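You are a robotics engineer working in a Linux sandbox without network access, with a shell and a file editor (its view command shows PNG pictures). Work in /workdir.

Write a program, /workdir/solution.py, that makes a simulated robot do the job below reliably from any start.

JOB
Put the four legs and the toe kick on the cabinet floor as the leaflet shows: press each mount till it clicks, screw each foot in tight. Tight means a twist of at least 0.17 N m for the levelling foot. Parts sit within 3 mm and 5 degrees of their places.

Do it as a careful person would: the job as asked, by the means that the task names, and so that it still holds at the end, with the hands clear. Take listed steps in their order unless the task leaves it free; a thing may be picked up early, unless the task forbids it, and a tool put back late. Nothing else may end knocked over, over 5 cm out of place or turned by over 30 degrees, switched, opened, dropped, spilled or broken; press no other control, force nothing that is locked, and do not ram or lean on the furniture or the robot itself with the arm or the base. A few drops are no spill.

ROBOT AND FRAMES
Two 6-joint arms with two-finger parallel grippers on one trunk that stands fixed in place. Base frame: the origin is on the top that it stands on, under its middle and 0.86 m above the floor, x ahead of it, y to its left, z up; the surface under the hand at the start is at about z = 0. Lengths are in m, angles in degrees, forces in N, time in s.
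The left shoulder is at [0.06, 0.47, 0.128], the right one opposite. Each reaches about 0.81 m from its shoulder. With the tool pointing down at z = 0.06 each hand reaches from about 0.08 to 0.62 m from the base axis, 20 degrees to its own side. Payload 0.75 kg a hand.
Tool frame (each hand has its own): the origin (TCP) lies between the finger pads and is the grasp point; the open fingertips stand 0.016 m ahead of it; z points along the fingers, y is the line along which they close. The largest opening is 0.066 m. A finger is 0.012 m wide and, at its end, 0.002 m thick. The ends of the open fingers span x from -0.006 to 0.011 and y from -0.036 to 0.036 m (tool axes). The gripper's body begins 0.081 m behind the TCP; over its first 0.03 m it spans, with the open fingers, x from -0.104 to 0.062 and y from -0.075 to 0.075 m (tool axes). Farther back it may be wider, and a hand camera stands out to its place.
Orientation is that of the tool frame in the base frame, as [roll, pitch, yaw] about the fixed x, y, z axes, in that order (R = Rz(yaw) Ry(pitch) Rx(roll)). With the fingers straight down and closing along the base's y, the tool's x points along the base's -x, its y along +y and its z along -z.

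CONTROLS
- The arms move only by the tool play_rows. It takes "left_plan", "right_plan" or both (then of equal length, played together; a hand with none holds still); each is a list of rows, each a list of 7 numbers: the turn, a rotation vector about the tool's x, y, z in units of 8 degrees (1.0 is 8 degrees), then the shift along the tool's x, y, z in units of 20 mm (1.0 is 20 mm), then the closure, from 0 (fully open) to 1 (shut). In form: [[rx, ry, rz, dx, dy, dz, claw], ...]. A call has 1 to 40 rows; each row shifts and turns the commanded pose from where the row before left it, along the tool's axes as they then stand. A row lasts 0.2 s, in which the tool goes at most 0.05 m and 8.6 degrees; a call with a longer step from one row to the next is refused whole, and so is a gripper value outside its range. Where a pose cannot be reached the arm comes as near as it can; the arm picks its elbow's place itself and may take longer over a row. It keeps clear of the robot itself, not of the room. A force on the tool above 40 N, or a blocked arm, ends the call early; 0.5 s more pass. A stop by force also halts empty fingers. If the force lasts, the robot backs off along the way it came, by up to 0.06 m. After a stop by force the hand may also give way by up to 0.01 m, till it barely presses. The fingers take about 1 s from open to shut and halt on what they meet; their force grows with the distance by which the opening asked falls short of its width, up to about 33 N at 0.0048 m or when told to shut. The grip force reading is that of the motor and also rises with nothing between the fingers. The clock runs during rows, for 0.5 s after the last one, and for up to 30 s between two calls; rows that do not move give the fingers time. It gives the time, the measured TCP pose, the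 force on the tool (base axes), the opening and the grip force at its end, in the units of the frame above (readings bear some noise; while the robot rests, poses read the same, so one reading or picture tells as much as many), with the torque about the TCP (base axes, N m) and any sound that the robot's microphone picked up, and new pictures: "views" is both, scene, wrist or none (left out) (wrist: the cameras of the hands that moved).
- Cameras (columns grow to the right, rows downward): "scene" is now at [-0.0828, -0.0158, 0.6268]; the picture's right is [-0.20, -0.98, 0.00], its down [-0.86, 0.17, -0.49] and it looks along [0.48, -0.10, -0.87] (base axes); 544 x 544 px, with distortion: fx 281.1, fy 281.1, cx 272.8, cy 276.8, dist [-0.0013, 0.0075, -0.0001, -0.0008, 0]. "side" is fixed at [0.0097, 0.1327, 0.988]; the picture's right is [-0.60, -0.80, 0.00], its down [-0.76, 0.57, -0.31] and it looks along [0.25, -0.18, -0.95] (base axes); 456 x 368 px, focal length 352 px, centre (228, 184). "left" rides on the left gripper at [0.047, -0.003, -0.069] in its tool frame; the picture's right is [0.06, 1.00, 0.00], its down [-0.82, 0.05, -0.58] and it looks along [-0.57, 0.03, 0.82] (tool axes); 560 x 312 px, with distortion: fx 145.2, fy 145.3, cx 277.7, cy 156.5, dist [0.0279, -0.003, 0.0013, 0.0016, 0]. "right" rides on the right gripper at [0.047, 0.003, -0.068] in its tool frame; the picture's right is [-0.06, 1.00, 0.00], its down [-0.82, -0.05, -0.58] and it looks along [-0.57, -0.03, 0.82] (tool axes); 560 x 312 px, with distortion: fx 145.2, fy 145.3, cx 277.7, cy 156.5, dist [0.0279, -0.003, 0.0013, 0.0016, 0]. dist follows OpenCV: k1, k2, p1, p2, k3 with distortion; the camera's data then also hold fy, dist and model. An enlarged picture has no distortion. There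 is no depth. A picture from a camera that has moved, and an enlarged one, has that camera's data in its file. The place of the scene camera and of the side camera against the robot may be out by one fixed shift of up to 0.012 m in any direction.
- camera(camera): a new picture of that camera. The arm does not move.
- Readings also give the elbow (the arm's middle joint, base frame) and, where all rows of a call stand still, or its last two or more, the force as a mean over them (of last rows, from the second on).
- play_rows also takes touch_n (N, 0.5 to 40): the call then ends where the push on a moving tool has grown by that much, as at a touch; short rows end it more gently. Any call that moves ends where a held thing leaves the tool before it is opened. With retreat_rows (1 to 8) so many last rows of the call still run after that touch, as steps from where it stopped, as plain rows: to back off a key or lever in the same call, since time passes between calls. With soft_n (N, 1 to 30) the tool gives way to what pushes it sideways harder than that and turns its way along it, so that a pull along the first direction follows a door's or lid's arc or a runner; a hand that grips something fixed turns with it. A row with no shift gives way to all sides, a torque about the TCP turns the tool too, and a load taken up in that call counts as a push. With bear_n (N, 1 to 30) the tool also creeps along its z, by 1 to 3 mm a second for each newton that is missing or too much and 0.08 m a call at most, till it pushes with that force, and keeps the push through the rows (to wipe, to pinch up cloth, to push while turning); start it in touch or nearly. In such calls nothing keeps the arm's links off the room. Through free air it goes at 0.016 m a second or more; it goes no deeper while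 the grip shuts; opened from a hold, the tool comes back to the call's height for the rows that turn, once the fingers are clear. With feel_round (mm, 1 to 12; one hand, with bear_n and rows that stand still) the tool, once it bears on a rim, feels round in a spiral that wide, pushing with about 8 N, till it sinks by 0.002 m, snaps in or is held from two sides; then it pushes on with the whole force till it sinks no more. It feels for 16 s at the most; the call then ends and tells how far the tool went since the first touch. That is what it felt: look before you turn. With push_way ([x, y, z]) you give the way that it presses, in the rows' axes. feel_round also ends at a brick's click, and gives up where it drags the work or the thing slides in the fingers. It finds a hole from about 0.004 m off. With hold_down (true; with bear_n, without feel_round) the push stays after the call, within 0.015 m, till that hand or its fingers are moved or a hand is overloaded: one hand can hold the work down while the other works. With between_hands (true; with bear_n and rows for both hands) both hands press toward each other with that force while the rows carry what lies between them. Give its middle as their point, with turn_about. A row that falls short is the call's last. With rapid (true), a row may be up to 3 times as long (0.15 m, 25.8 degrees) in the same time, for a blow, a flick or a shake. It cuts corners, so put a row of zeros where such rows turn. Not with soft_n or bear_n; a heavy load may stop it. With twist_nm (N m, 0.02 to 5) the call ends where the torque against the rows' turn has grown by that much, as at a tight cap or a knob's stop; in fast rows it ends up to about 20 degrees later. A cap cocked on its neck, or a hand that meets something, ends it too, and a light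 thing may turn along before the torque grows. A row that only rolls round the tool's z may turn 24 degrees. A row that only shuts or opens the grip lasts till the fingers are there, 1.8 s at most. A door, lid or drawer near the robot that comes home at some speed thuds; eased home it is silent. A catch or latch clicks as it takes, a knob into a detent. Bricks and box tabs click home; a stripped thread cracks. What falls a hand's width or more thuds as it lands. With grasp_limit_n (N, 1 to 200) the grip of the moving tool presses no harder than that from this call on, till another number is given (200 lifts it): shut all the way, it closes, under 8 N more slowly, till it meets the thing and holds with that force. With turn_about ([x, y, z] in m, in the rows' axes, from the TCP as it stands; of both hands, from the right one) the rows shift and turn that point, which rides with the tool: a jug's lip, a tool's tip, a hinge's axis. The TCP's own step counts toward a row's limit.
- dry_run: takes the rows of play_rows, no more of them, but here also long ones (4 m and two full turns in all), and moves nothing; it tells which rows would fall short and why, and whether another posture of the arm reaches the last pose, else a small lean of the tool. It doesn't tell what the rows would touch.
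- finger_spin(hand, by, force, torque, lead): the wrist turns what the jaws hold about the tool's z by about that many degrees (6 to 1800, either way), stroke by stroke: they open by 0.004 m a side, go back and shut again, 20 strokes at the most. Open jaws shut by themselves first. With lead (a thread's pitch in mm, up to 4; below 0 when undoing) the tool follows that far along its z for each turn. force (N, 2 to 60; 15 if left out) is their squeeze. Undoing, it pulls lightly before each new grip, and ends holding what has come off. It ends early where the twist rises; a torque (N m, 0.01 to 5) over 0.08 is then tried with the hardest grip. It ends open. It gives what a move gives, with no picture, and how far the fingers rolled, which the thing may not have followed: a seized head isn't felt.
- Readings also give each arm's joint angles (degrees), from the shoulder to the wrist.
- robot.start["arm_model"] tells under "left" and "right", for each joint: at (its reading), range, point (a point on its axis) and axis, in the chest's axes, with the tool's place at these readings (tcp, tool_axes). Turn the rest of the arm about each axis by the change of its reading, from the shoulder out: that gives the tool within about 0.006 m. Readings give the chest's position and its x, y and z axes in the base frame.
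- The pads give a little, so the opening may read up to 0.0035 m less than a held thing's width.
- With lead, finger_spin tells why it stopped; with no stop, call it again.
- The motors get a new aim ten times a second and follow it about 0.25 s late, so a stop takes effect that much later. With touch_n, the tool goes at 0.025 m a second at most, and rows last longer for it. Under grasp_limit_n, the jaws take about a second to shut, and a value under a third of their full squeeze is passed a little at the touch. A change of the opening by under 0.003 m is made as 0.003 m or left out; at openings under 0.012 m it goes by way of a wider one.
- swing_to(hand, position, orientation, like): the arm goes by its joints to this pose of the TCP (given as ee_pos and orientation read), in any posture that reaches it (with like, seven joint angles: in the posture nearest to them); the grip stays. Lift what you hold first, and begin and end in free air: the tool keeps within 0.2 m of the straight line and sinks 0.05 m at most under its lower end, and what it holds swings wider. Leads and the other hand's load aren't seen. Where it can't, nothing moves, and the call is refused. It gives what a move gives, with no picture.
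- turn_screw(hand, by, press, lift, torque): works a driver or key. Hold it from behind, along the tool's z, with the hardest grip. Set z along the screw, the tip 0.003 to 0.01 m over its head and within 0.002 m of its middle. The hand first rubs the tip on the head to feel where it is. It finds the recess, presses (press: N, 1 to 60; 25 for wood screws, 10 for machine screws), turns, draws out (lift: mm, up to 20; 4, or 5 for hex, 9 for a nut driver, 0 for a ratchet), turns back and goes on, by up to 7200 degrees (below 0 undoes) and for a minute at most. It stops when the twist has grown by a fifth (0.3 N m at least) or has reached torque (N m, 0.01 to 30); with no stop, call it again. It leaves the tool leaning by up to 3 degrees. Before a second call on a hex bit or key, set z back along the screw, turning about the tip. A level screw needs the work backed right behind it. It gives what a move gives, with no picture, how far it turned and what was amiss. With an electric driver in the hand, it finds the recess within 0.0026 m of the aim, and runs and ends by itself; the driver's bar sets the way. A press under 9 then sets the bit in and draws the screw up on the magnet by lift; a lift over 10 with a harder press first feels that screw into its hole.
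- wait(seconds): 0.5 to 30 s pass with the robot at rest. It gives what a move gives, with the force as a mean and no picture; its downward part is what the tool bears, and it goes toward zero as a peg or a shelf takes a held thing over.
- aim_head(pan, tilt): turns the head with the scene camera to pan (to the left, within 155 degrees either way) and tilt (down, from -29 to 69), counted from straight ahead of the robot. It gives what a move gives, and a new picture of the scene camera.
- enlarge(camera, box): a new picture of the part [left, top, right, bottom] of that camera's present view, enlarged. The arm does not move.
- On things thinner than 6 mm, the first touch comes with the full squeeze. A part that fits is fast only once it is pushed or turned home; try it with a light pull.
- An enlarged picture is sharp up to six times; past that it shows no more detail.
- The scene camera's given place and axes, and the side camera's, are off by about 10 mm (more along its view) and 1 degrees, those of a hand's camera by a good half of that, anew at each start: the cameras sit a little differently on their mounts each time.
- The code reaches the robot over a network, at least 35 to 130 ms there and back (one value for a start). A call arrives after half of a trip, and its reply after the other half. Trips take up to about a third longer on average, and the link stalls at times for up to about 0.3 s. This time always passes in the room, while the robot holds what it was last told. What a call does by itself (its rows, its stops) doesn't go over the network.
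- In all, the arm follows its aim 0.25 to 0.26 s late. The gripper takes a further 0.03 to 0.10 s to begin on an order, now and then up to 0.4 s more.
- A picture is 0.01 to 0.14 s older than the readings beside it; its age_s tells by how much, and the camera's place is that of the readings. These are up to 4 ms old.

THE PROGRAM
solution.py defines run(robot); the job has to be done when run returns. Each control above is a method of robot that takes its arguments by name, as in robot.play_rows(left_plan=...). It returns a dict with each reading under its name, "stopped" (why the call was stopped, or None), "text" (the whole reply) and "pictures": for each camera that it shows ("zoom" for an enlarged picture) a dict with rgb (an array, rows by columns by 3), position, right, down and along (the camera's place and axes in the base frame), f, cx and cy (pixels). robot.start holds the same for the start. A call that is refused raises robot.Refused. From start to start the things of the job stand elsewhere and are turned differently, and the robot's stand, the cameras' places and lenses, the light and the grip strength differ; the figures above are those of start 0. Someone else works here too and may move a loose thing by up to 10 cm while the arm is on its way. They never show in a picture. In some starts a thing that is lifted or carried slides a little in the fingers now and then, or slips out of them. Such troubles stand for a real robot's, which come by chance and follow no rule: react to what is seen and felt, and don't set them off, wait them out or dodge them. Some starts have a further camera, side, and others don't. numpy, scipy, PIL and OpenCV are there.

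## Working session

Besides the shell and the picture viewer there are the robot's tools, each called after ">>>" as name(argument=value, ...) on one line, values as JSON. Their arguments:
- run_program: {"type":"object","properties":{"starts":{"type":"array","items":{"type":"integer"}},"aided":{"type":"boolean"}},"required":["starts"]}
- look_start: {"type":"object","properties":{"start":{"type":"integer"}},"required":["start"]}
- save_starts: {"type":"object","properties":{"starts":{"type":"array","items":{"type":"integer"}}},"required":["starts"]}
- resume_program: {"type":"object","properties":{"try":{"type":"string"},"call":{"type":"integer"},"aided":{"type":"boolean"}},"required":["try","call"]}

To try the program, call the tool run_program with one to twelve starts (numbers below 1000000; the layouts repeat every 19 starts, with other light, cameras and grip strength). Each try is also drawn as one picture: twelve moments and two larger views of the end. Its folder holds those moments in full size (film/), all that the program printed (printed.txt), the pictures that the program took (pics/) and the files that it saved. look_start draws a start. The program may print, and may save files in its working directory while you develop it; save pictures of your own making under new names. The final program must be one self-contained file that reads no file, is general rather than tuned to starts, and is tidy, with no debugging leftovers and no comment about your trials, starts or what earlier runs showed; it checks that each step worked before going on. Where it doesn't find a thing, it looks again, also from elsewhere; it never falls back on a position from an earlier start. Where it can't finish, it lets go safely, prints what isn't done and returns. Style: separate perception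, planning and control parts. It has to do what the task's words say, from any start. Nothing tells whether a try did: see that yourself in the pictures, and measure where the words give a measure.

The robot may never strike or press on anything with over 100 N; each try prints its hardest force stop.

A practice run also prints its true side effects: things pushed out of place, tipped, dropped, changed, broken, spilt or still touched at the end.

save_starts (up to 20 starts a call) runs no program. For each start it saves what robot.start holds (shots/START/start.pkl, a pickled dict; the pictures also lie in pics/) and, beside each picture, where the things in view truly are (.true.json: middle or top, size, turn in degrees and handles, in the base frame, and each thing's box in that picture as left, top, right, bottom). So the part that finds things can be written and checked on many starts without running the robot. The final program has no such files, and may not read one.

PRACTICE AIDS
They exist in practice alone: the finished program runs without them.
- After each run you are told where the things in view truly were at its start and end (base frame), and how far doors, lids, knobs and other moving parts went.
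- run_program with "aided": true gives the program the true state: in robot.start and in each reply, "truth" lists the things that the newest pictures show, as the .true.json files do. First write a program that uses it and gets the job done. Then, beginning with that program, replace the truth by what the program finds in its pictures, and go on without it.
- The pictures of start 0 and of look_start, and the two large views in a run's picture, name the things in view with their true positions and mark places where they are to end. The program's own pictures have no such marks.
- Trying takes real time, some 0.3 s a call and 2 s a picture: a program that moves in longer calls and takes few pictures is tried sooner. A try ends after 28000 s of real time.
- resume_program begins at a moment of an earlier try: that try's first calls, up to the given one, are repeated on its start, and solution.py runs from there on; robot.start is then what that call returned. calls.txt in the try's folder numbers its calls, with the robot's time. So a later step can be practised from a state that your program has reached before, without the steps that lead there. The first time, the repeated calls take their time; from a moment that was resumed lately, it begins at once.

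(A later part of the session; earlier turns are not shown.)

>>> run_program(starts=[300,301,302,303,304,305,306,307,308,309,310,311])

```text
start 300: the program ran to its end; ended at 1429 s after 991 calls; force stops 0; side effects: none; picture: runs/047_start300/film.png
truly, at the start (base frame, m): cabinet floor panel middle [0.291, -0.04, 0.023], turned -90.0 degrees; leg tube middle [0.287, 0.152, 0.054], turned 133.0 degrees; leg tube middle [0.486, -0.239, 0.054], turned -74.0 degrees; leg tube middle [0.365, 0.218, 0.054], turned -90.0 degrees; leg tube middle [0.318, -0.313, 0.054], turned -117.0 degrees; toe kick middle [0.462, -0.04, 0.054], turned -90.0 degrees; leg mount middle [0.146, 0.192, 0.02], turned -155.0 degrees; levelling foot middle [0.419, 0.157, 0.032], turned -90.0 degrees; leg mount middle [0.18, -0.281, 0.034], turned -178.0 degrees; levelling foot middle [0.419, -0.237, 0.032], turned -90.0 degrees; leg mount middle [0.276, 0.295, 0.02], turned -69.0 degrees; levelling foot middle [0.519, 0.215, 0.023], turned 145.0 degrees; leg mount middle [0.257, -0.298, 0.035], turned -90.0 degrees; levelling foot middle [0.491, -0.324, 0.033], turned -30.0 degrees; plinth legs kit board middle [0.335, -0.04, 0.018], turned -90.0 degrees; plinth legs leaflet middle [0.635, -0.04, 0.133], turned -90.0 degrees
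truly, at the end (base frame, m): cabinet floor panel middle [0.287, -0.042, 0.023], turned -91.0 degrees; leg tube middle [0.334, 0.057, 0.078], turned 55.0 degrees; leg tube middle [0.33, -0.143, 0.078], turned 42.0 degrees; leg tube middle [0.209, 0.06, 0.078], turned 0.0 degrees; leg tube middle [0.205, -0.14, 0.078], turned 145.0 degrees; toe kick middle [0.346, -0.044, 0.072], turned -91.0 degrees; leg mount middle [0.209, 0.06, 0.041], turned 173.0 degrees; levelling foot middle [0.209, 0.06, 0.114], turned -2.0 degrees; leg mount middle [0.205, -0.14, 0.041], turned 172.0 degrees; levelling foot middle [0.33, -0.143, 0.114], turned 22.0 degrees; leg mount middle [0.334, 0.057, 0.041], turned -68.0 degrees; levelling foot middle [0.334, 0.057, 0.114], turned 125.0 degrees; leg mount middle [0.33, -0.143, 0.041], turned -100.0 degrees; levelling foot middle [0.205, -0.14, 0.114], turned -128.0 degrees; bored cabinet door middle [0.325, 0.55, 0.01], turned -90.0 degrees; cup hinge middle [0.567, 0.408, 0.022], turned -92.0 degrees
mount: done
tube: done
toe kick: done
foot: done

start 301: the program ran to its end; ended at 1382 s after 1087 calls; force stops 0; side effects: none; picture: runs/047_start301/film.png
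truly, at the start (base frame, m): cabinet floor panel middle [0.323, 0.039, 0.023], turned -91.0 degrees; leg tube middle [0.513, 0.246, 0.054], turned -102.0 degrees; leg tube middle [0.375, -0.141, 0.054], turned -123.0 degrees; leg tube middle [0.201, 0.236, 0.054], turned 160.0 degrees; leg tube middle [0.408, -0.216, 0.054], turned -169.0 degrees; toe kick middle [0.495, 0.037, 0.054], turned -91.0 degrees; leg mount middle [0.274, 0.263, 0.035], turned 147.0 degrees; levelling foot middle [0.454, 0.234, 0.032], turned -91.0 degrees; leg mount middle [0.232, -0.156, 0.035], turned -91.0 degrees; levelling foot middle [0.448, -0.16, 0.032], turned -91.0 degrees; leg mount middle [0.22, 0.36, 0.024], turned -172.0 degrees; levelling foot middle [0.466, 0.309, 0.03], turned -85.0 degrees; leg mount middle [0.329, -0.22, 0.034], turned 99.0 degrees; levelling foot middle [0.515, -0.189, 0.031], turned 2.0 degrees; plinth legs kit board middle [0.367, 0.039, 0.018], turned -91.0 degrees; plinth legs leaflet middle [0.668, 0.08, 0.133], turned -87.0 degrees
truly, at the end (base frame, m): cabinet floor panel middle [0.324, 0.042, 0.023], turned -91.0 degrees; leg tube middle [0.371, 0.141, 0.078], turned 8.0 degrees; leg tube middle [0.367, -0.059, 0.078], turned 6.0 degrees; leg tube middle [0.246, 0.144, 0.078], turned 46.0 degrees; leg tube middle [0.242, -0.056, 0.078], turned -48.0 degrees; toe kick middle [0.384, 0.04, 0.072], turned -91.0 degrees; leg mount middle [0.371, 0.141, 0.041], turned 123.0 degrees; levelling foot middle [0.246, 0.144, 0.114], turned 136.0 degrees; leg mount middle [0.242, -0.056, 0.041], turned -110.0 degrees; levelling foot middle [0.367, -0.059, 0.114], turned 53.0 degrees; leg mount middle [0.246, 0.144, 0.041], turned 117.0 degrees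; levelling foot middle [0.371, 0.141, 0.114], turned 24.0 degrees; leg mount middle [0.367, -0.059, 0.041], turned 106.0 degrees; levelling foot middle [0.242, -0.056, 0.114], turned 128.0 degrees; bored cabinet door middle [0.375, 0.65, 0.01], turned -90.0 degrees
Trouble: the left arm could not be calibrated.
Trouble: the right arm could not be calibrated.
Trouble: the mount is not where it seemed to be.
mount: done
tube: done
toe kick: done
foot: done

start 302: the program ran to its end; ended at 1463 s after 1108 calls; force stops 0; side effects: none; picture: runs/047_start302/film.png
truly, at the start (base frame, m): cabinet floor panel middle [0.341, -0.09, 0.023], turned -90.0 degrees; leg tube middle [0.349, 0.096, 0.054], turned 56.0 degrees; leg tube middle [0.396, -0.291, 0.054], turned 105.0 degrees; leg tube middle [0.529, 0.117, 0.054], turned 114.0 degrees; leg tube middle [0.415, -0.348, 0.054], turned -90.0 degrees; toe kick middle [0.512, -0.09, 0.054], turned -90.0 degrees; leg mount middle [0.253, 0.107, 0.035], turned -90.0 degrees; levelling foot middle [0.469, 0.107, 0.032], turned -90.0 degrees; leg mount middle [0.2, -0.296, 0.027], turned 44.0 degrees; levelling foot middle [0.469, -0.287, 0.032], turned -90.0 degrees; leg mount middle [0.321, 0.193, 0.036], turned -173.0 degrees; levelling foot middle [0.48, 0.19, 0.03], turned -84.0 degrees; leg mount middle [0.32, -0.319, 0.034], turned 67.0 degrees; levelling foot middle [0.552, -0.354, 0.031], turned 128.0 degrees; plinth legs kit board middle [0.385, -0.09, 0.018], turned -90.0 degrees; plinth legs leaflet middle [0.671, -0.075, 0.133], turned -90.0 degrees
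truly, at the end (base frame, m): cabinet floor panel middle [0.317, -0.055, 0.023], turned -91.0 degrees; leg tube middle [0.239, 0.046, 0.078], turned 153.0 degrees; leg tube middle [0.36, -0.156, 0.078], turned 5.0 degrees; leg tube middle [0.363, 0.044, 0.078], turned -100.0 degrees; leg tube middle [0.235, -0.154, 0.078], turned -78.0 degrees; toe kick middle [0.376, -0.057, 0.072], turned -91.0 degrees; leg mount middle [0.238, 0.046, 0.04], turned -107.0 degrees; levelling foot middle [0.239, 0.046, 0.114], turned 73.0 degrees; leg mount middle [0.36, -0.156, 0.04], turned -67.0 degrees; levelling foot middle [0.36, -0.156, 0.114], turned 159.0 degrees; leg mount middle [0.363, 0.044, 0.04], turned 179.0 degrees; levelling foot middle [0.363, 0.044, 0.114], turned 29.0 degrees; leg mount middle [0.235, -0.154, 0.04], turned 53.0 degrees; levelling foot middle [0.235, -0.154, 0.114], turned 148.0 degrees; bored cabinet door middle [0.375, 0.5, 0.01], turned -90.0 degrees
Trouble: the right arm could not be calibrated.
Trouble: the right arm could not be calibrated.
Trouble: the foot is not where it seemed to be.
mount: done
tube: done
toe kick: done
foot: done

start 303: the program ran to its end; ended at 1533 s after 1103 calls; force stops 0; side effects: none; picture: runs/047_start303/film.png
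truly, at the start (base frame, m): cabinet floor panel middle [0.338, 0.07, 0.023], turned -89.0 degrees; leg tube middle [0.347, 0.297, 0.054], turned 174.0 degrees; leg tube middle [0.361, -0.127, 0.054], turned -89.0 degrees; leg tube middle [0.398, 0.337, 0.054], turned 86.0 degrees; leg tube middle [0.385, -0.178, 0.054], turned 123.0 degrees; toe kick middle [0.51, 0.073, 0.054], turned -89.0 degrees; leg mount middle [0.247, 0.266, 0.035], turned -89.0 degrees; levelling foot middle [0.463, 0.269, 0.032], turned -89.0 degrees; leg mount middle [0.184, -0.118, 0.025], turned 50.0 degrees; levelling foot middle [0.538, -0.114, 0.03], turned 101.0 degrees; leg mount middle [0.267, 0.349, 0.036], turned -97.0 degrees; levelling foot middle [0.511, 0.357, 0.033], turned -81.0 degrees; leg mount middle [0.308, -0.188, 0.035], turned -89.0 degrees; levelling foot middle [0.524, -0.185, 0.032], turned -89.0 degrees; plinth legs kit board middle [0.382, 0.071, 0.018], turned -89.0 degrees; cup hinge middle [0.62, 0.435, 0.022], turned -94.0 degrees
truly, at the end (base frame, m): cabinet floor panel middle [0.329, 0.051, 0.023], turned -85.0 degrees; leg tube middle [0.366, 0.155, 0.078], turned 92.0 degrees; leg tube middle [0.382, -0.045, 0.078], turned 177.0 degrees; leg tube middle [0.242, 0.144, 0.078], turned 138.0 degrees; leg tube middle [0.258, -0.055, 0.078], turned 172.0 degrees; toe kick middle [0.389, 0.056, 0.072], turned -85.0 degrees; leg mount middle [0.366, 0.155, 0.041], turned -97.0 degrees; levelling foot middle [0.366, 0.155, 0.114], turned 177.0 degrees; leg mount middle [0.383, -0.045, 0.041], turned -85.0 degrees; levelling foot middle [0.382, -0.045, 0.114], turned -16.0 degrees; leg mount middle [0.242, 0.144, 0.041], turned -140.0 degrees;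 levelling foot middle [0.242, 0.144, 0.114], turned -28.0 degrees; leg mount middle [0.258, -0.055, 0.041], turned -86.0 degrees; levelling foot middle [0.258, -0.055, 0.114], turned -36.0 degrees; bored cabinet door middle [0.375, 0.65, 0.01], turned -90.0 degrees
Trouble: the foot is not where it seemed to be.
mount: done
tube: done
toe kick: done
foot: done

start 304: the program ran to its end; ended at 1270 s after 985 calls; force stops 0; side effects: none; picture: runs/047_start304/film.png
truly, at the start (base frame, m): cabinet floor panel middle [0.291, -0.09, 0.023], turned -90.0 degrees; leg tube middle [0.36, 0.101, 0.054], turned 120.0 degrees; leg tube middle [0.28, -0.284, 0.054], turned -117.0 degrees; leg tube middle [0.258, 0.117, 0.054], turned -136.0 degrees; leg tube middle [0.341, -0.283, 0.054], turned -33.0 degrees; toe kick middle [0.463, -0.09, 0.054], turned -90.0 degrees; leg mount middle [0.15, 0.121, 0.027], turned -136.0 degrees; levelling foot middle [0.419, 0.107, 0.032], turned -90.0 degrees; leg mount middle [0.203, -0.287, 0.035], turned -90.0 degrees; levelling foot middle [0.419, -0.287, 0.032], turned -90.0 degrees; leg mount middle [0.277, 0.193, 0.036], turned -88.0 degrees; levelling foot middle [0.409, 0.187, 0.03], turned 35.0 degrees; leg mount middle [0.205, -0.364, 0.034], turned 117.0 degrees; levelling foot middle [0.473, -0.348, 0.032], turned -90.0 degrees; plinth legs kit board middle [0.335, -0.09, 0.018], turned -90.0 degrees; plinth legs leaflet middle [0.623, -0.094, 0.133], turned -92.0 degrees
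truly, at the end (base frame, m): cabinet floor panel middle [0.291, -0.088, 0.023], turned -90.0 degrees; leg tube middle [0.336, 0.012, 0.078], turned 66.0 degrees; leg tube middle [0.211, -0.188, 0.078], turned -9.0 degrees; leg tube middle [0.211, 0.012, 0.078], turned 46.0 degrees; leg tube middle [0.336, -0.188, 0.078], turned 116.0 degrees; toe kick middle [0.351, -0.089, 0.072], turned -90.0 degrees; leg mount middle [0.336, 0.012, 0.041], turned -87.0 degrees; levelling foot middle [0.211, 0.012, 0.114], turned 89.0 degrees; leg mount middle [0.211, -0.188, 0.041], turned -96.0 degrees; levelling foot middle [0.211, -0.188, 0.114], turned 37.0 degrees; leg mount middle [0.211, 0.012, 0.041], turned -114.0 degrees; levelling foot middle [0.336, 0.012, 0.114], turned -76.0 degrees; leg mount middle [0.336, -0.188, 0.041], turned 92.0 degrees; levelling foot middle [0.336, -0.188, 0.114], turned 120.0 degrees; bored cabinet door middle [0.325, 0.5, 0.01], turned -90.0 degrees; cup hinge middle [0.567, 0.358, 0.022], turned -92.0 degrees
mount: done
tube: done
toe kick: done
foot: done

start 305: the program ran to its end; ended at 1178 s after 939 calls; force stops 0; side effects: none; picture: runs/047_start305/film.png
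truly, at the start (base frame, m): cabinet floor panel middle [0.238, -0.03, 0.023], turned -180.0 degrees; leg tube middle [0.356, 0.156, 0.054], turned -106.0 degrees; leg tube middle [0.504, -0.267, 0.054], turned -150.0 degrees; leg tube middle [0.351, 0.232, 0.054], turned 145.0 degrees; leg tube middle [0.365, -0.298, 0.054], turned -90.0 degrees; toe kick middle [0.462, -0.04, 0.054], turned -90.0 degrees; leg mount middle [0.181, 0.202, 0.034], turned -2.0 degrees; levelling foot middle [0.419, 0.157, 0.032], turned -90.0 degrees; leg mount middle [0.148, -0.267, 0.02], turned -155.0 degrees; levelling foot middle [0.419, -0.237, 0.032], turned -90.0 degrees; leg mount middle [0.257, 0.218, 0.035], turned -90.0 degrees; levelling foot middle [0.473, 0.218, 0.032], turned -90.0 degrees; leg mount middle [0.257, -0.298, 0.035], turned -90.0 degrees; levelling foot middle [0.435, -0.314, 0.031], turned -96.0 degrees; plinth legs kit board middle [0.335, -0.04, 0.018], turned -90.0 degrees; plinth legs leaflet middle [0.635, -0.04, 0.133], turned -90.0 degrees
truly, at the end (base frame, m): cabinet floor panel middle [0.281, -0.031, 0.023], turned -178.0 degrees; leg tube middle [0.378, 0.052, 0.078], turned 109.0 degrees; leg tube middle [0.382, -0.073, 0.078], turned 152.0 degrees; leg tube middle [0.178, 0.046, 0.078], turned 87.0 degrees; leg tube middle [0.182, -0.079, 0.078], turned 108.0 degrees; toe kick middle [0.282, -0.091, 0.072], turned -178.0 degrees; leg mount middle [0.378, 0.052, 0.04], turned 9.0 degrees; levelling foot middle [0.178, 0.047, 0.114], turned -164.0 degrees; leg mount middle [0.182, -0.079, 0.04], turned -178.0 degrees; levelling foot middle [0.182, -0.079, 0.114], turned 150.0 degrees; leg mount middle [0.178, 0.046, 0.04], turned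 -110.0 degrees; levelling foot middle [0.378, 0.052, 0.114], turned 95.0 degrees; leg mount middle [0.382, -0.073, 0.04], turned -79.0 degrees; levelling foot middle [0.382, -0.073, 0.114], turned 120.0 degrees; bored cabinet door middle [0.325, 0.55, 0.01], turned -90.0 degrees; cup hinge middle [0.567, 0.408, 0.022], turned -92.0 degrees
mount: done
tube: done
toe kick: done
foot: done

start 306: the program ran to its end; ended at 1311 s after 980 calls; force stops 0; side effects: none; picture: runs/047_start306/film.png
truly, at the start (base frame, m): cabinet floor panel middle [0.341, -0.04, 0.023], turned -90.0 degrees; leg tube middle [0.386, 0.158, 0.054], turned 119.0 degrees; leg tube middle [0.361, -0.237, 0.054], turned -90.0 degrees; leg tube middle [0.38, 0.222, 0.054], turned -171.0 degrees; leg tube middle [0.443, -0.303, 0.054], turned -66.0 degrees; toe kick middle [0.512, -0.04, 0.054], turned -90.0 degrees; leg mount middle [0.197, 0.159, 0.02], turned 99.0 degrees; levelling foot middle [0.3, 0.187, 0.03], turned -105.0 degrees; leg mount middle [0.221, -0.286, 0.034], turned -142.0 degrees; levelling foot middle [0.469, -0.237, 0.032], turned -90.0 degrees; leg mount middle [0.294, 0.279, 0.024], turned -168.0 degrees; levelling foot middle [0.523, 0.218, 0.032], turned -90.0 degrees; leg mount middle [0.361, -0.307, 0.034], turned -60.0 degrees; levelling foot middle [0.523, -0.298, 0.032], turned -90.0 degrees; plinth legs kit board middle [0.385, -0.04, 0.018], turned -90.0 degrees; plinth legs leaflet middle [0.679, -0.001, 0.133], turned -91.0 degrees
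truly, at the end (base frame, m): cabinet floor panel middle [0.341, -0.04, 0.023], turned -91.0 degrees; leg tube middle [0.386, 0.059, 0.078], turned 81.0 degrees; leg tube middle [0.26, -0.139, 0.078], turned -115.0 degrees; leg tube middle [0.262, 0.061, 0.078], turned -1.0 degrees; leg tube middle [0.385, -0.141, 0.078], turned -77.0 degrees; toe kick middle [0.4, -0.041, 0.072], turned -91.0 degrees; leg mount middle [0.262, 0.061, 0.041], turned 124.0 degrees; levelling foot middle [0.262, 0.061, 0.114], turned 65.0 degrees; leg mount middle [0.26, -0.139, 0.041], turned -137.0 degrees; levelling foot middle [0.385, -0.141, 0.114], turned -128.0 degrees; leg mount middle [0.387, 0.059, 0.041], turned 75.0 degrees; levelling foot middle [0.386, 0.059, 0.114], turned 166.0 degrees; leg mount middle [0.385, -0.141, 0.041], turned -74.0 degrees; levelling foot middle [0.26, -0.139, 0.114], turned -83.0 degrees; bored cabinet door middle [0.375, 0.55, 0.01], turned -90.0 degrees
mount: done
tube: done
toe kick: done
foot: done

start 307: the program ran to its end; ended at 1354 s after 1000 calls; force stops 0; side effects: none; picture: runs/047_start307/film.png
truly, at the start (base frame, m): cabinet floor panel middle [0.291, 0.06, 0.023], turned -90.0 degrees; leg tube middle [0.478, 0.264, 0.054], turned -90.0 degrees; leg tube middle [0.266, -0.121, 0.054], turned 114.0 degrees; leg tube middle [0.323, 0.334, 0.054], turned -80.0 degrees; leg tube middle [0.359, -0.179, 0.054], turned -54.0 degrees; toe kick middle [0.462, 0.06, 0.054], turned -90.0 degrees; leg mount middle [0.17, 0.29, 0.034], turned -55.0 degrees; levelling foot middle [0.419, 0.257, 0.032], turned -90.0 degrees; leg mount middle [0.147, -0.19, 0.02], turned -104.0 degrees; levelling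 foot middle [0.419, -0.137, 0.032], turned -90.0 degrees; leg mount middle [0.293, 0.251, 0.034], turned 1.0 degrees; levelling foot middle [0.473, 0.318, 0.032], turned -90.0 degrees; leg mount middle [0.257, -0.198, 0.035], turned -90.0 degrees; levelling foot middle [0.519, -0.195, 0.021], turned -155.0 degrees; plinth legs kit board middle [0.335, 0.06, 0.018], turned -90.0 degrees; plinth legs leaflet middle [0.627, 0.061, 0.133], turned -91.0 degrees
truly, at the end (base frame, m): cabinet floor panel middle [0.293, 0.059, 0.023], turned -90.0 degrees; leg tube middle [0.337, 0.159, 0.078], turned -136.0 degrees; leg tube middle [0.338, -0.041, 0.078], turned -92.0 degrees; leg tube middle [0.212, 0.158, 0.078], turned -13.0 degrees; leg tube middle [0.213, -0.042, 0.078], turned -35.0 degrees; toe kick middle [0.353, 0.059, 0.072], turned -90.0 degrees; leg mount middle [0.337, 0.159, 0.041], turned -51.0 degrees; levelling foot middle [0.337, 0.159, 0.114], turned -176.0 degrees; leg mount middle [0.213, -0.042, 0.041], turned -161.0 degrees; levelling foot middle [0.213, -0.042, 0.114], turned -74.0 degrees; leg mount middle [0.212, 0.158, 0.041], turned -26.0 degrees; levelling foot middle [0.212, 0.158, 0.114], turned -44.0 degrees; leg mount middle [0.338, -0.041, 0.041], turned -94.0 degrees; levelling foot middle [0.338, -0.041, 0.114], turned -84.0 degrees; bored cabinet door middle [0.325, 0.65, 0.01], turned -90.0 degrees; cup hinge middle [0.57, 0.435, 0.022], turned -95.0 degrees
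mount: done
tube: done
toe kick: done
foot: done

start 308: the program ran to its end; ended at 1266 s after 988 calls; force stops 0; side effects: none; picture: runs/047_start308/film.png
truly, at the start (base frame, m): cabinet floor panel middle [0.291, 0.01, 0.023], turned -90.0 degrees; leg tube middle [0.318, 0.242, 0.054], turned -175.0 degrees; leg tube middle [0.33, -0.207, 0.054], turned -113.0 degrees; leg tube middle [0.268, 0.183, 0.054], turned 70.0 degrees; leg tube middle [0.386, -0.255, 0.054], turned 100.0 degrees; toe kick middle [0.462, 0.01, 0.054], turned -90.0 degrees; leg mount middle [0.15, 0.216, 0.02], turned 49.0 degrees; levelling foot middle [0.419, 0.207, 0.032], turned -90.0 degrees; leg mount middle [0.167, -0.253, 0.034], turned 147.0 degrees; levelling foot middle [0.419, -0.187, 0.032], turned -90.0 degrees; leg mount middle [0.257, 0.268, 0.035], turned -90.0 degrees; levelling foot middle [0.465, 0.33, 0.017], turned 128.0 degrees; leg mount middle [0.257, -0.248, 0.035], turned -90.0 degrees; levelling foot middle [0.473, -0.248, 0.032], turned -90.0 degrees; plinth legs kit board middle [0.335, 0.01, 0.018], turned -90.0 degrees; plinth legs leaflet middle [0.633, -0.014, 0.133], turned -91.0 degrees
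truly, at the end (base frame, m): cabinet floor panel middle [0.291, 0.011, 0.023], turned -90.0 degrees; leg tube middle [0.21, 0.11, 0.078], turned 57.0 degrees; leg tube middle [0.337, -0.089, 0.078], turned 3.0 degrees; leg tube middle [0.335, 0.112, 0.078], turned -157.0 degrees; leg tube middle [0.212, -0.09, 0.078], turned -96.0 degrees; toe kick middle [0.351, 0.012, 0.072], turned -90.0 degrees; leg mount middle [0.21, 0.11, 0.041], turned 32.0 degrees; levelling foot middle [0.335, 0.112, 0.114], turned 28.0 degrees; leg mount middle [0.212, -0.09, 0.041], turned 149.0 degrees; levelling foot middle [0.337, -0.089, 0.114], turned 23.0 degrees; leg mount middle [0.335, 0.111, 0.041], turned -134.0 degrees; levelling foot middle [0.21, 0.11, 0.114], turned 4.0 degrees; leg mount middle [0.337, -0.089, 0.041], turned -106.0 degrees; levelling foot middle [0.212, -0.09, 0.114], turned 68.0 degrees; bored cabinet door middle [0.325, 0.6, 0.01], turned -90.0 degrees; cup hinge middle [0.567, 0.458, 0.022], turned -92.0 degrees
mount: done
tube: done
toe kick: done
foot: done

start 309: the program ran to its end; ended at 1140 s after 926 calls; force stops 0; side effects: none; picture: runs/047_start309/film.png
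truly, at the start (base frame, m): cabinet floor panel middle [0.228, 0.022, 0.023], turned 81.0 degrees; leg tube middle [0.34, 0.224, 0.054], turned 113.0 degrees; leg tube middle [0.325, -0.192, 0.054], turned -40.0 degrees; leg tube middle [0.366, 0.27, 0.054], turned -92.0 degrees; leg tube middle [0.317, -0.259, 0.054], turned -91.0 degrees; toe kick middle [0.453, 0.008, 0.054], turned -92.0 degrees; leg mount middle [0.17, 0.238, 0.034], turned -69.0 degrees; levelling foot middle [0.418, 0.207, 0.032], turned -92.0 degrees; leg mount middle [0.186, -0.179, 0.035], turned -92.0 degrees; levelling foot middle [0.402, -0.187, 0.032], turned -92.0 degrees; leg mount middle [0.258, 0.274, 0.035], turned -92.0 degrees; levelling foot middle [0.474, 0.265, 0.032], turned -92.0 degrees; leg mount middle [0.238, -0.242, 0.035], turned -92.0 degrees; levelling foot middle [0.454, -0.25, 0.032], turned -92.0 degrees; plinth legs kit board middle [0.326, 0.013, 0.018], turned -92.0 degrees; cup hinge middle [0.57, 0.385, 0.022], turned -95.0 degrees
truly, at the end (base frame, m): cabinet floor panel middle [0.229, 0.021, 0.023], turned 80.0 degrees; leg tube middle [0.325, 0.106, 0.078], turned -98.0 degrees; leg tube middle [0.167, -0.07, 0.078], turned 125.0 degrees; leg tube middle [0.201, 0.127, 0.078], turned -178.0 degrees; leg tube middle [0.291, -0.091, 0.078], turned -81.0 degrees; toe kick middle [0.17, 0.032, 0.072], turned 80.0 degrees; leg mount middle [0.201, 0.127, 0.041], turned -80.0 degrees; levelling foot middle [0.325, 0.106, 0.114], turned 45.0 degrees; leg mount middle [0.167, -0.07, 0.041], turned -96.0 degrees; levelling foot middle [0.291, -0.091, 0.114], turned -87.0 degrees; leg mount middle [0.324, 0.106, 0.041], turned -110.0 degrees; levelling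 foot middle [0.201, 0.127, 0.114], turned 115.0 degrees; leg mount middle [0.291, -0.091, 0.041], turned -90.0 degrees; levelling foot middle [0.167, -0.07, 0.114], turned 121.0 degrees; bored cabinet door middle [0.325, 0.6, 0.01], turned -90.0 degrees; cup hinge middle [0.567, 0.458, 0.022], turned -92.0 degrees
mount: done
tube: done
toe kick: done
foot: done

start 310: the program ran to its end; ended at 1399 s after 1031 calls; force stops 0; side effects: none; picture: runs/047_start310/film.png
truly, at the start (base frame, m): cabinet floor panel middle [0.279, 0.007, 0.023], turned -92.0 degrees; leg tube middle [0.323, 0.184, 0.054], turned 103.0 degrees; leg tube middle [0.281, -0.172, 0.054], turned -8.0 degrees; leg tube middle [0.388, 0.249, 0.054], turned 139.0 degrees; leg tube middle [0.345, -0.253, 0.054], turned -92.0 degrees; toe kick middle [0.45, 0.002, 0.054], turned -92.0 degrees; leg mount middle [0.224, 0.205, 0.034], turned 82.0 degrees; levelling foot middle [0.457, 0.22, 0.031], turned -14.0 degrees; leg mount middle [0.155, -0.253, 0.034], turned -100.0 degrees; levelling foot middle [0.401, -0.193, 0.032], turned -92.0 degrees; leg mount middle [0.271, 0.291, 0.036], turned -19.0 degrees; levelling foot middle [0.453, 0.338, 0.017], turned -4.0 degrees; leg mount middle [0.28, -0.257, 0.034], turned 50.0 degrees; levelling foot middle [0.506, -0.283, 0.017], turned 16.0 degrees; plinth legs kit board middle [0.323, 0.006, 0.018], turned -92.0 degrees; plinth legs leaflet middle [0.624, 0.01, 0.133], turned -90.0 degrees
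truly, at the end (base frame, m): cabinet floor panel middle [0.279, 0.008, 0.023], turned -92.0 degrees; leg tube middle [0.202, 0.11, 0.078], turned -70.0 degrees; leg tube middle [0.321, -0.093, 0.078], turned 117.0 degrees; leg tube middle [0.327, 0.106, 0.078], turned -171.0 degrees; leg tube middle [0.196, -0.09, 0.078], turned -77.0 degrees; toe kick middle [0.338, 0.007, 0.072], turned -92.0 degrees; leg mount middle [0.202, 0.11, 0.041], turned 56.0 degrees; levelling foot middle [0.327, 0.106, 0.114], turned -20.0 degrees; leg mount middle [0.196, -0.09, 0.041], turned -112.0 degrees; levelling foot middle [0.196, -0.09, 0.114], turned -98.0 degrees; leg mount middle [0.327, 0.106, 0.041], turned -65.0 degrees; levelling foot middle [0.321, -0.093, 0.114], turned -10.0 degrees; leg mount middle [0.321, -0.093, 0.041], turned 67.0 degrees; levelling foot middle [0.202, 0.11, 0.114], turned -66.0 degrees; bored cabinet door middle [0.325, 0.6, 0.01], turned -90.0 degrees; cup hinge middle [0.567, 0.458, 0.022], turned -92.0 degrees
Trouble: the tube cannot be made out in the hand.
mount: done
tube: done
toe kick: done
foot: done

start 311: the program ran to its end; ended at 1248 s after 985 calls; force stops 0; side effects: none; picture: runs/047_start311/film.png
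truly, at the start (base frame, m): cabinet floor panel middle [0.345, 0.016, 0.023], turned -92.0 degrees; leg tube middle [0.37, 0.273, 0.054], turned -151.0 degrees; leg tube middle [0.31, -0.167, 0.054], turned 167.0 degrees; leg tube middle [0.427, 0.272, 0.054], turned -92.0 degrees; leg tube middle [0.372, -0.178, 0.054], turned 87.0 degrees; toe kick middle [0.516, 0.01, 0.054], turned -92.0 degrees; leg mount middle [0.263, 0.216, 0.035], turned -92.0 degrees; levelling foot middle [0.444, 0.211, 0.031], turned -75.0 degrees; leg mount middle [0.195, -0.204, 0.02], turned 71.0 degrees; levelling foot middle [0.536, -0.175, 0.03], turned -76.0 degrees; leg mount middle [0.258, 0.292, 0.034], turned -9.0 degrees; levelling foot middle [0.535, 0.268, 0.032], turned -92.0 degrees; leg mount middle [0.302, -0.24, 0.035], turned -92.0 degrees; levelling foot middle [0.477, -0.265, 0.031], turned 7.0 degrees; plinth legs kit board middle [0.388, 0.015, 0.018], turned -92.0 degrees; plinth legs leaflet middle [0.685, 0.01, 0.133], turned -90.0 degrees
truly, at the end (base frame, m): cabinet floor panel middle [0.345, 0.015, 0.023], turned -92.0 degrees; leg tube middle [0.268, 0.118, 0.078], turned 32.0 degrees; leg tube middle [0.261, -0.082, 0.078], turned 22.0 degrees; leg tube middle [0.393, 0.113, 0.078], turned -28.0 degrees; leg tube middle [0.386, -0.087, 0.078], turned -138.0 degrees; toe kick middle [0.404, 0.013, 0.072], turned -92.0 degrees; leg mount middle [0.268, 0.118, 0.041], turned -116.0 degrees; levelling foot middle [0.393, 0.113, 0.114], turned -15.0 degrees; leg mount middle [0.261, -0.082, 0.041], turned 55.0 degrees; levelling foot middle [0.386, -0.087, 0.114], turned 85.0 degrees; leg mount middle [0.393, 0.113, 0.041], turned -17.0 degrees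; levelling foot middle [0.268, 0.118, 0.114], turned 79.0 degrees; leg mount middle [0.386, -0.087, 0.041], turned -86.0 degrees; levelling foot middle [0.261, -0.083, 0.114], turned -125.0 degrees; bored cabinet door middle [0.375, 0.6, 0.01], turned -90.0 degrees
Trouble: the foot is not where it seemed to be.
mount: done
tube: done
toe kick: done
foot: done
```

```bash
cd /workdir && cmp solution.py solution_047.py && echo same
grep -l "could not be calibrated" runs/*/printed.txt; head -50 runs/047_start302/calls.txt | awk '{printf "%s:%s ",$1,$4}'; echo; ls runs/047_start302/pics | head -60 | tr '\n' ' '; ls runs/047_start302/pics | wc -l; cat src/30_kinematics.py | sed -n 45,80p
```

```text
same
runs/047_start301/printed.txt
runs/047_start302/printed.txt
1:play_rows 2:play_rows 3:aim_head 4:enlarge 5:enlarge 6:enlarge 7:enlarge 8:enlarge 9:enlarge 10:enlarge 11:enlarge 12:play_rows 13:enlarge 14:enlarge 15:play_rows 16:enlarge 17:enlarge 18:play_rows 19:enlarge 20:enlarge 21:play_rows 22:enlarge 23:enlarge 24:play_rows 25:enlarge 26:enlarge 27:play_rows 28:enlarge 29:enlarge 30:play_rows 31:enlarge 32:enlarge 33:play_rows 34:play_rows 35:enlarge 36:enlarge 37:play_rows 38:enlarge 39:enlarge 40:play_rows 41:enlarge 42:enlarge 43:play_rows 44:enlarge 45:enlarge 46:play_rows 47:enlarge 48:enlarge 49:play_rows 50:enlarge 
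000_left.json 000_left.png 000_right.json 000_right.png 000_scene.json 000_scene.png 000_side.json 000_side.png 004_scene.json 004_scene.png 005_zoom.json 005_zoom.png 006_zoom.json 006_zoom.png 007_zoom.json 007_zoom.png 008_zoom.json 008_zoom.png 009_zoom.json 009_zoom.png 010_zoom.json 010_zoom.png 011_zoom.json 011_zoom.png 012_zoom.json 012_zoom.png 015_zoom.json 015_zoom.png 016_zoom.json 016_zoom.png 018_zoom.json 018_zoom.png 019_zoom.json 019_zoom.png 022_zoom.json 022_zoom.png 023_zoom.json 023_zoom.png 025_zoom.json 025_zoom.png 026_zoom.json 026_zoom.png 029_zoom.json 029_zoom.png 030_zoom.json 030_zoom.png 032_zoom.json 032_zoom.png 033_zoom.json 033_zoom.png 036_zoom.json 036_zoom.png 037_zoom.json 037_zoom.png 041_zoom.json 041_zoom.png 042_zoom.json 042_zoom.png 045_zoom.json 045_zoom.png 738
        return np.array([waist, shoulder, elbow + bend, np.arctan2(flip * rest[1, 2], flip * rest[0, 2]),
                         flip * np.arccos(np.clip(rest[2, 2], -1, 1)),
                         np.arctan2(flip * rest[2, 1], -flip * rest[2, 0])])

    def pose(self, joints):
        return shifted(self.read_pose(joints + self.offsets), self.shift)

    def joints(self, pose, twist=0.0):
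        """Joint readings that bring the tool truly to the pose, or None."""
        joints = self.read_joints(shifted(pose, -self.shift), twist)
        if joints is None:
            return None
        joints = joints - self.offsets
        return joints if (joints > JOINT_LOW).all() and (joints < JOINT_HIGH).all() else None

    def calibrate(self, sightings):
        """Fits joint offsets and camera mount to pairs of joints and true camera poses.

        Returns each sighting's miss in metres."""
        spread = np.r_[[0.02] * 3, [0.05] * 3, [0.008] * 3, [0.012] * 3, 0.012, 0.012, 0.002]

        def misses(x):
            mount = twisted(self.given_camera, x[6:12])
            return np.array([difference(shifted(self.read_pose(q + x[:6]), x[12:]) @ mount, seen)
                             for q, seen in sightings]) * [1, 1, 1, 0.2, 0.2, 0.2]

        best = least_squares(lambda x: np.r_[misses(x).ravel() / 0.0004, x / spread],
                             np.zeros(15), loss='soft_l1', x_scale=spread).x
        miss = norm(misses(best), axis=1)
        self.offsets, self.shift, self.camera = best[:6], best[12:], twisted(self.given_camera, best[6:12])
        return miss
```

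```bash
cd /workdir; cmp solution.py solution_047.py && echo same; wc solution.py; ls -d runs/047*; ls runs/047_start300 runs/047_start300/film; for d in runs/047*; do echo "== $d"; cat $d/printed.txt | tail -n 12; done
```

```text
same
  2393  13810 118915 solution.py
runs/047_start300
runs/047_start301
runs/047_start302
runs/047_start303
runs/047_start304
runs/047_start305
runs/047_start306
runs/047_start307
runs/047_start308
runs/047_start309
runs/047_start310
runs/047_start311
runs/047_start300:
calls.txt
film
film.png
pics
printed.txt
solution.py

runs/047_start300/film:
00_0s.png
01_68s.png
02_132s.png
03_188s.png
04_262s.png
05_397s.png
06_531s.png
07_788s.png
08_933s.png
09_1092s.png
10_1353s.png
11_1429s.png
== runs/047_start300
mount: done
tube: done
toe kick: done
foot: done
== runs/047_start301
Trouble: the left arm could not be calibrated.
Trouble: the right arm could not be calibrated.
Trouble: the mount is not where it seemed to be.
mount: done
tube: done
toe kick: done
foot: done
== runs/047_start302
Trouble: the right arm could not be calibrated.
Trouble: the right arm could not be calibrated.
Trouble: the foot is not where it seemed to be.
mount: done
tube: done
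toe kick: done
foot: done
== runs/047_start303
Trouble: the foot is not where it seemed to be.
mount: done
tube: done
toe kick: done
foot: done
== runs/047_start304
mount: done
tube: done
toe kick: done
foot: done
== runs/047_start305
mount: done
tube: done
toe kick: done
foot: done
== runs/047_start306
mount: done
tube: done
toe kick: done
foot: done
== runs/047_start307
mount: done
tube: done
toe kick: done
foot: done
== runs/047_start308
mount: done
tube: done
toe kick: done
foot: done
== runs/047_start309
mount: done
tube: done
toe kick: done
foot: done
== runs/047_start310
Trouble: the tube cannot be made out in the hand.
mount: done
tube: done
toe kick: done
foot: done
== runs/047_start311
Trouble: the foot is not where it seemed to be.
mount: done
tube: done
toe kick: done
foot: done
```

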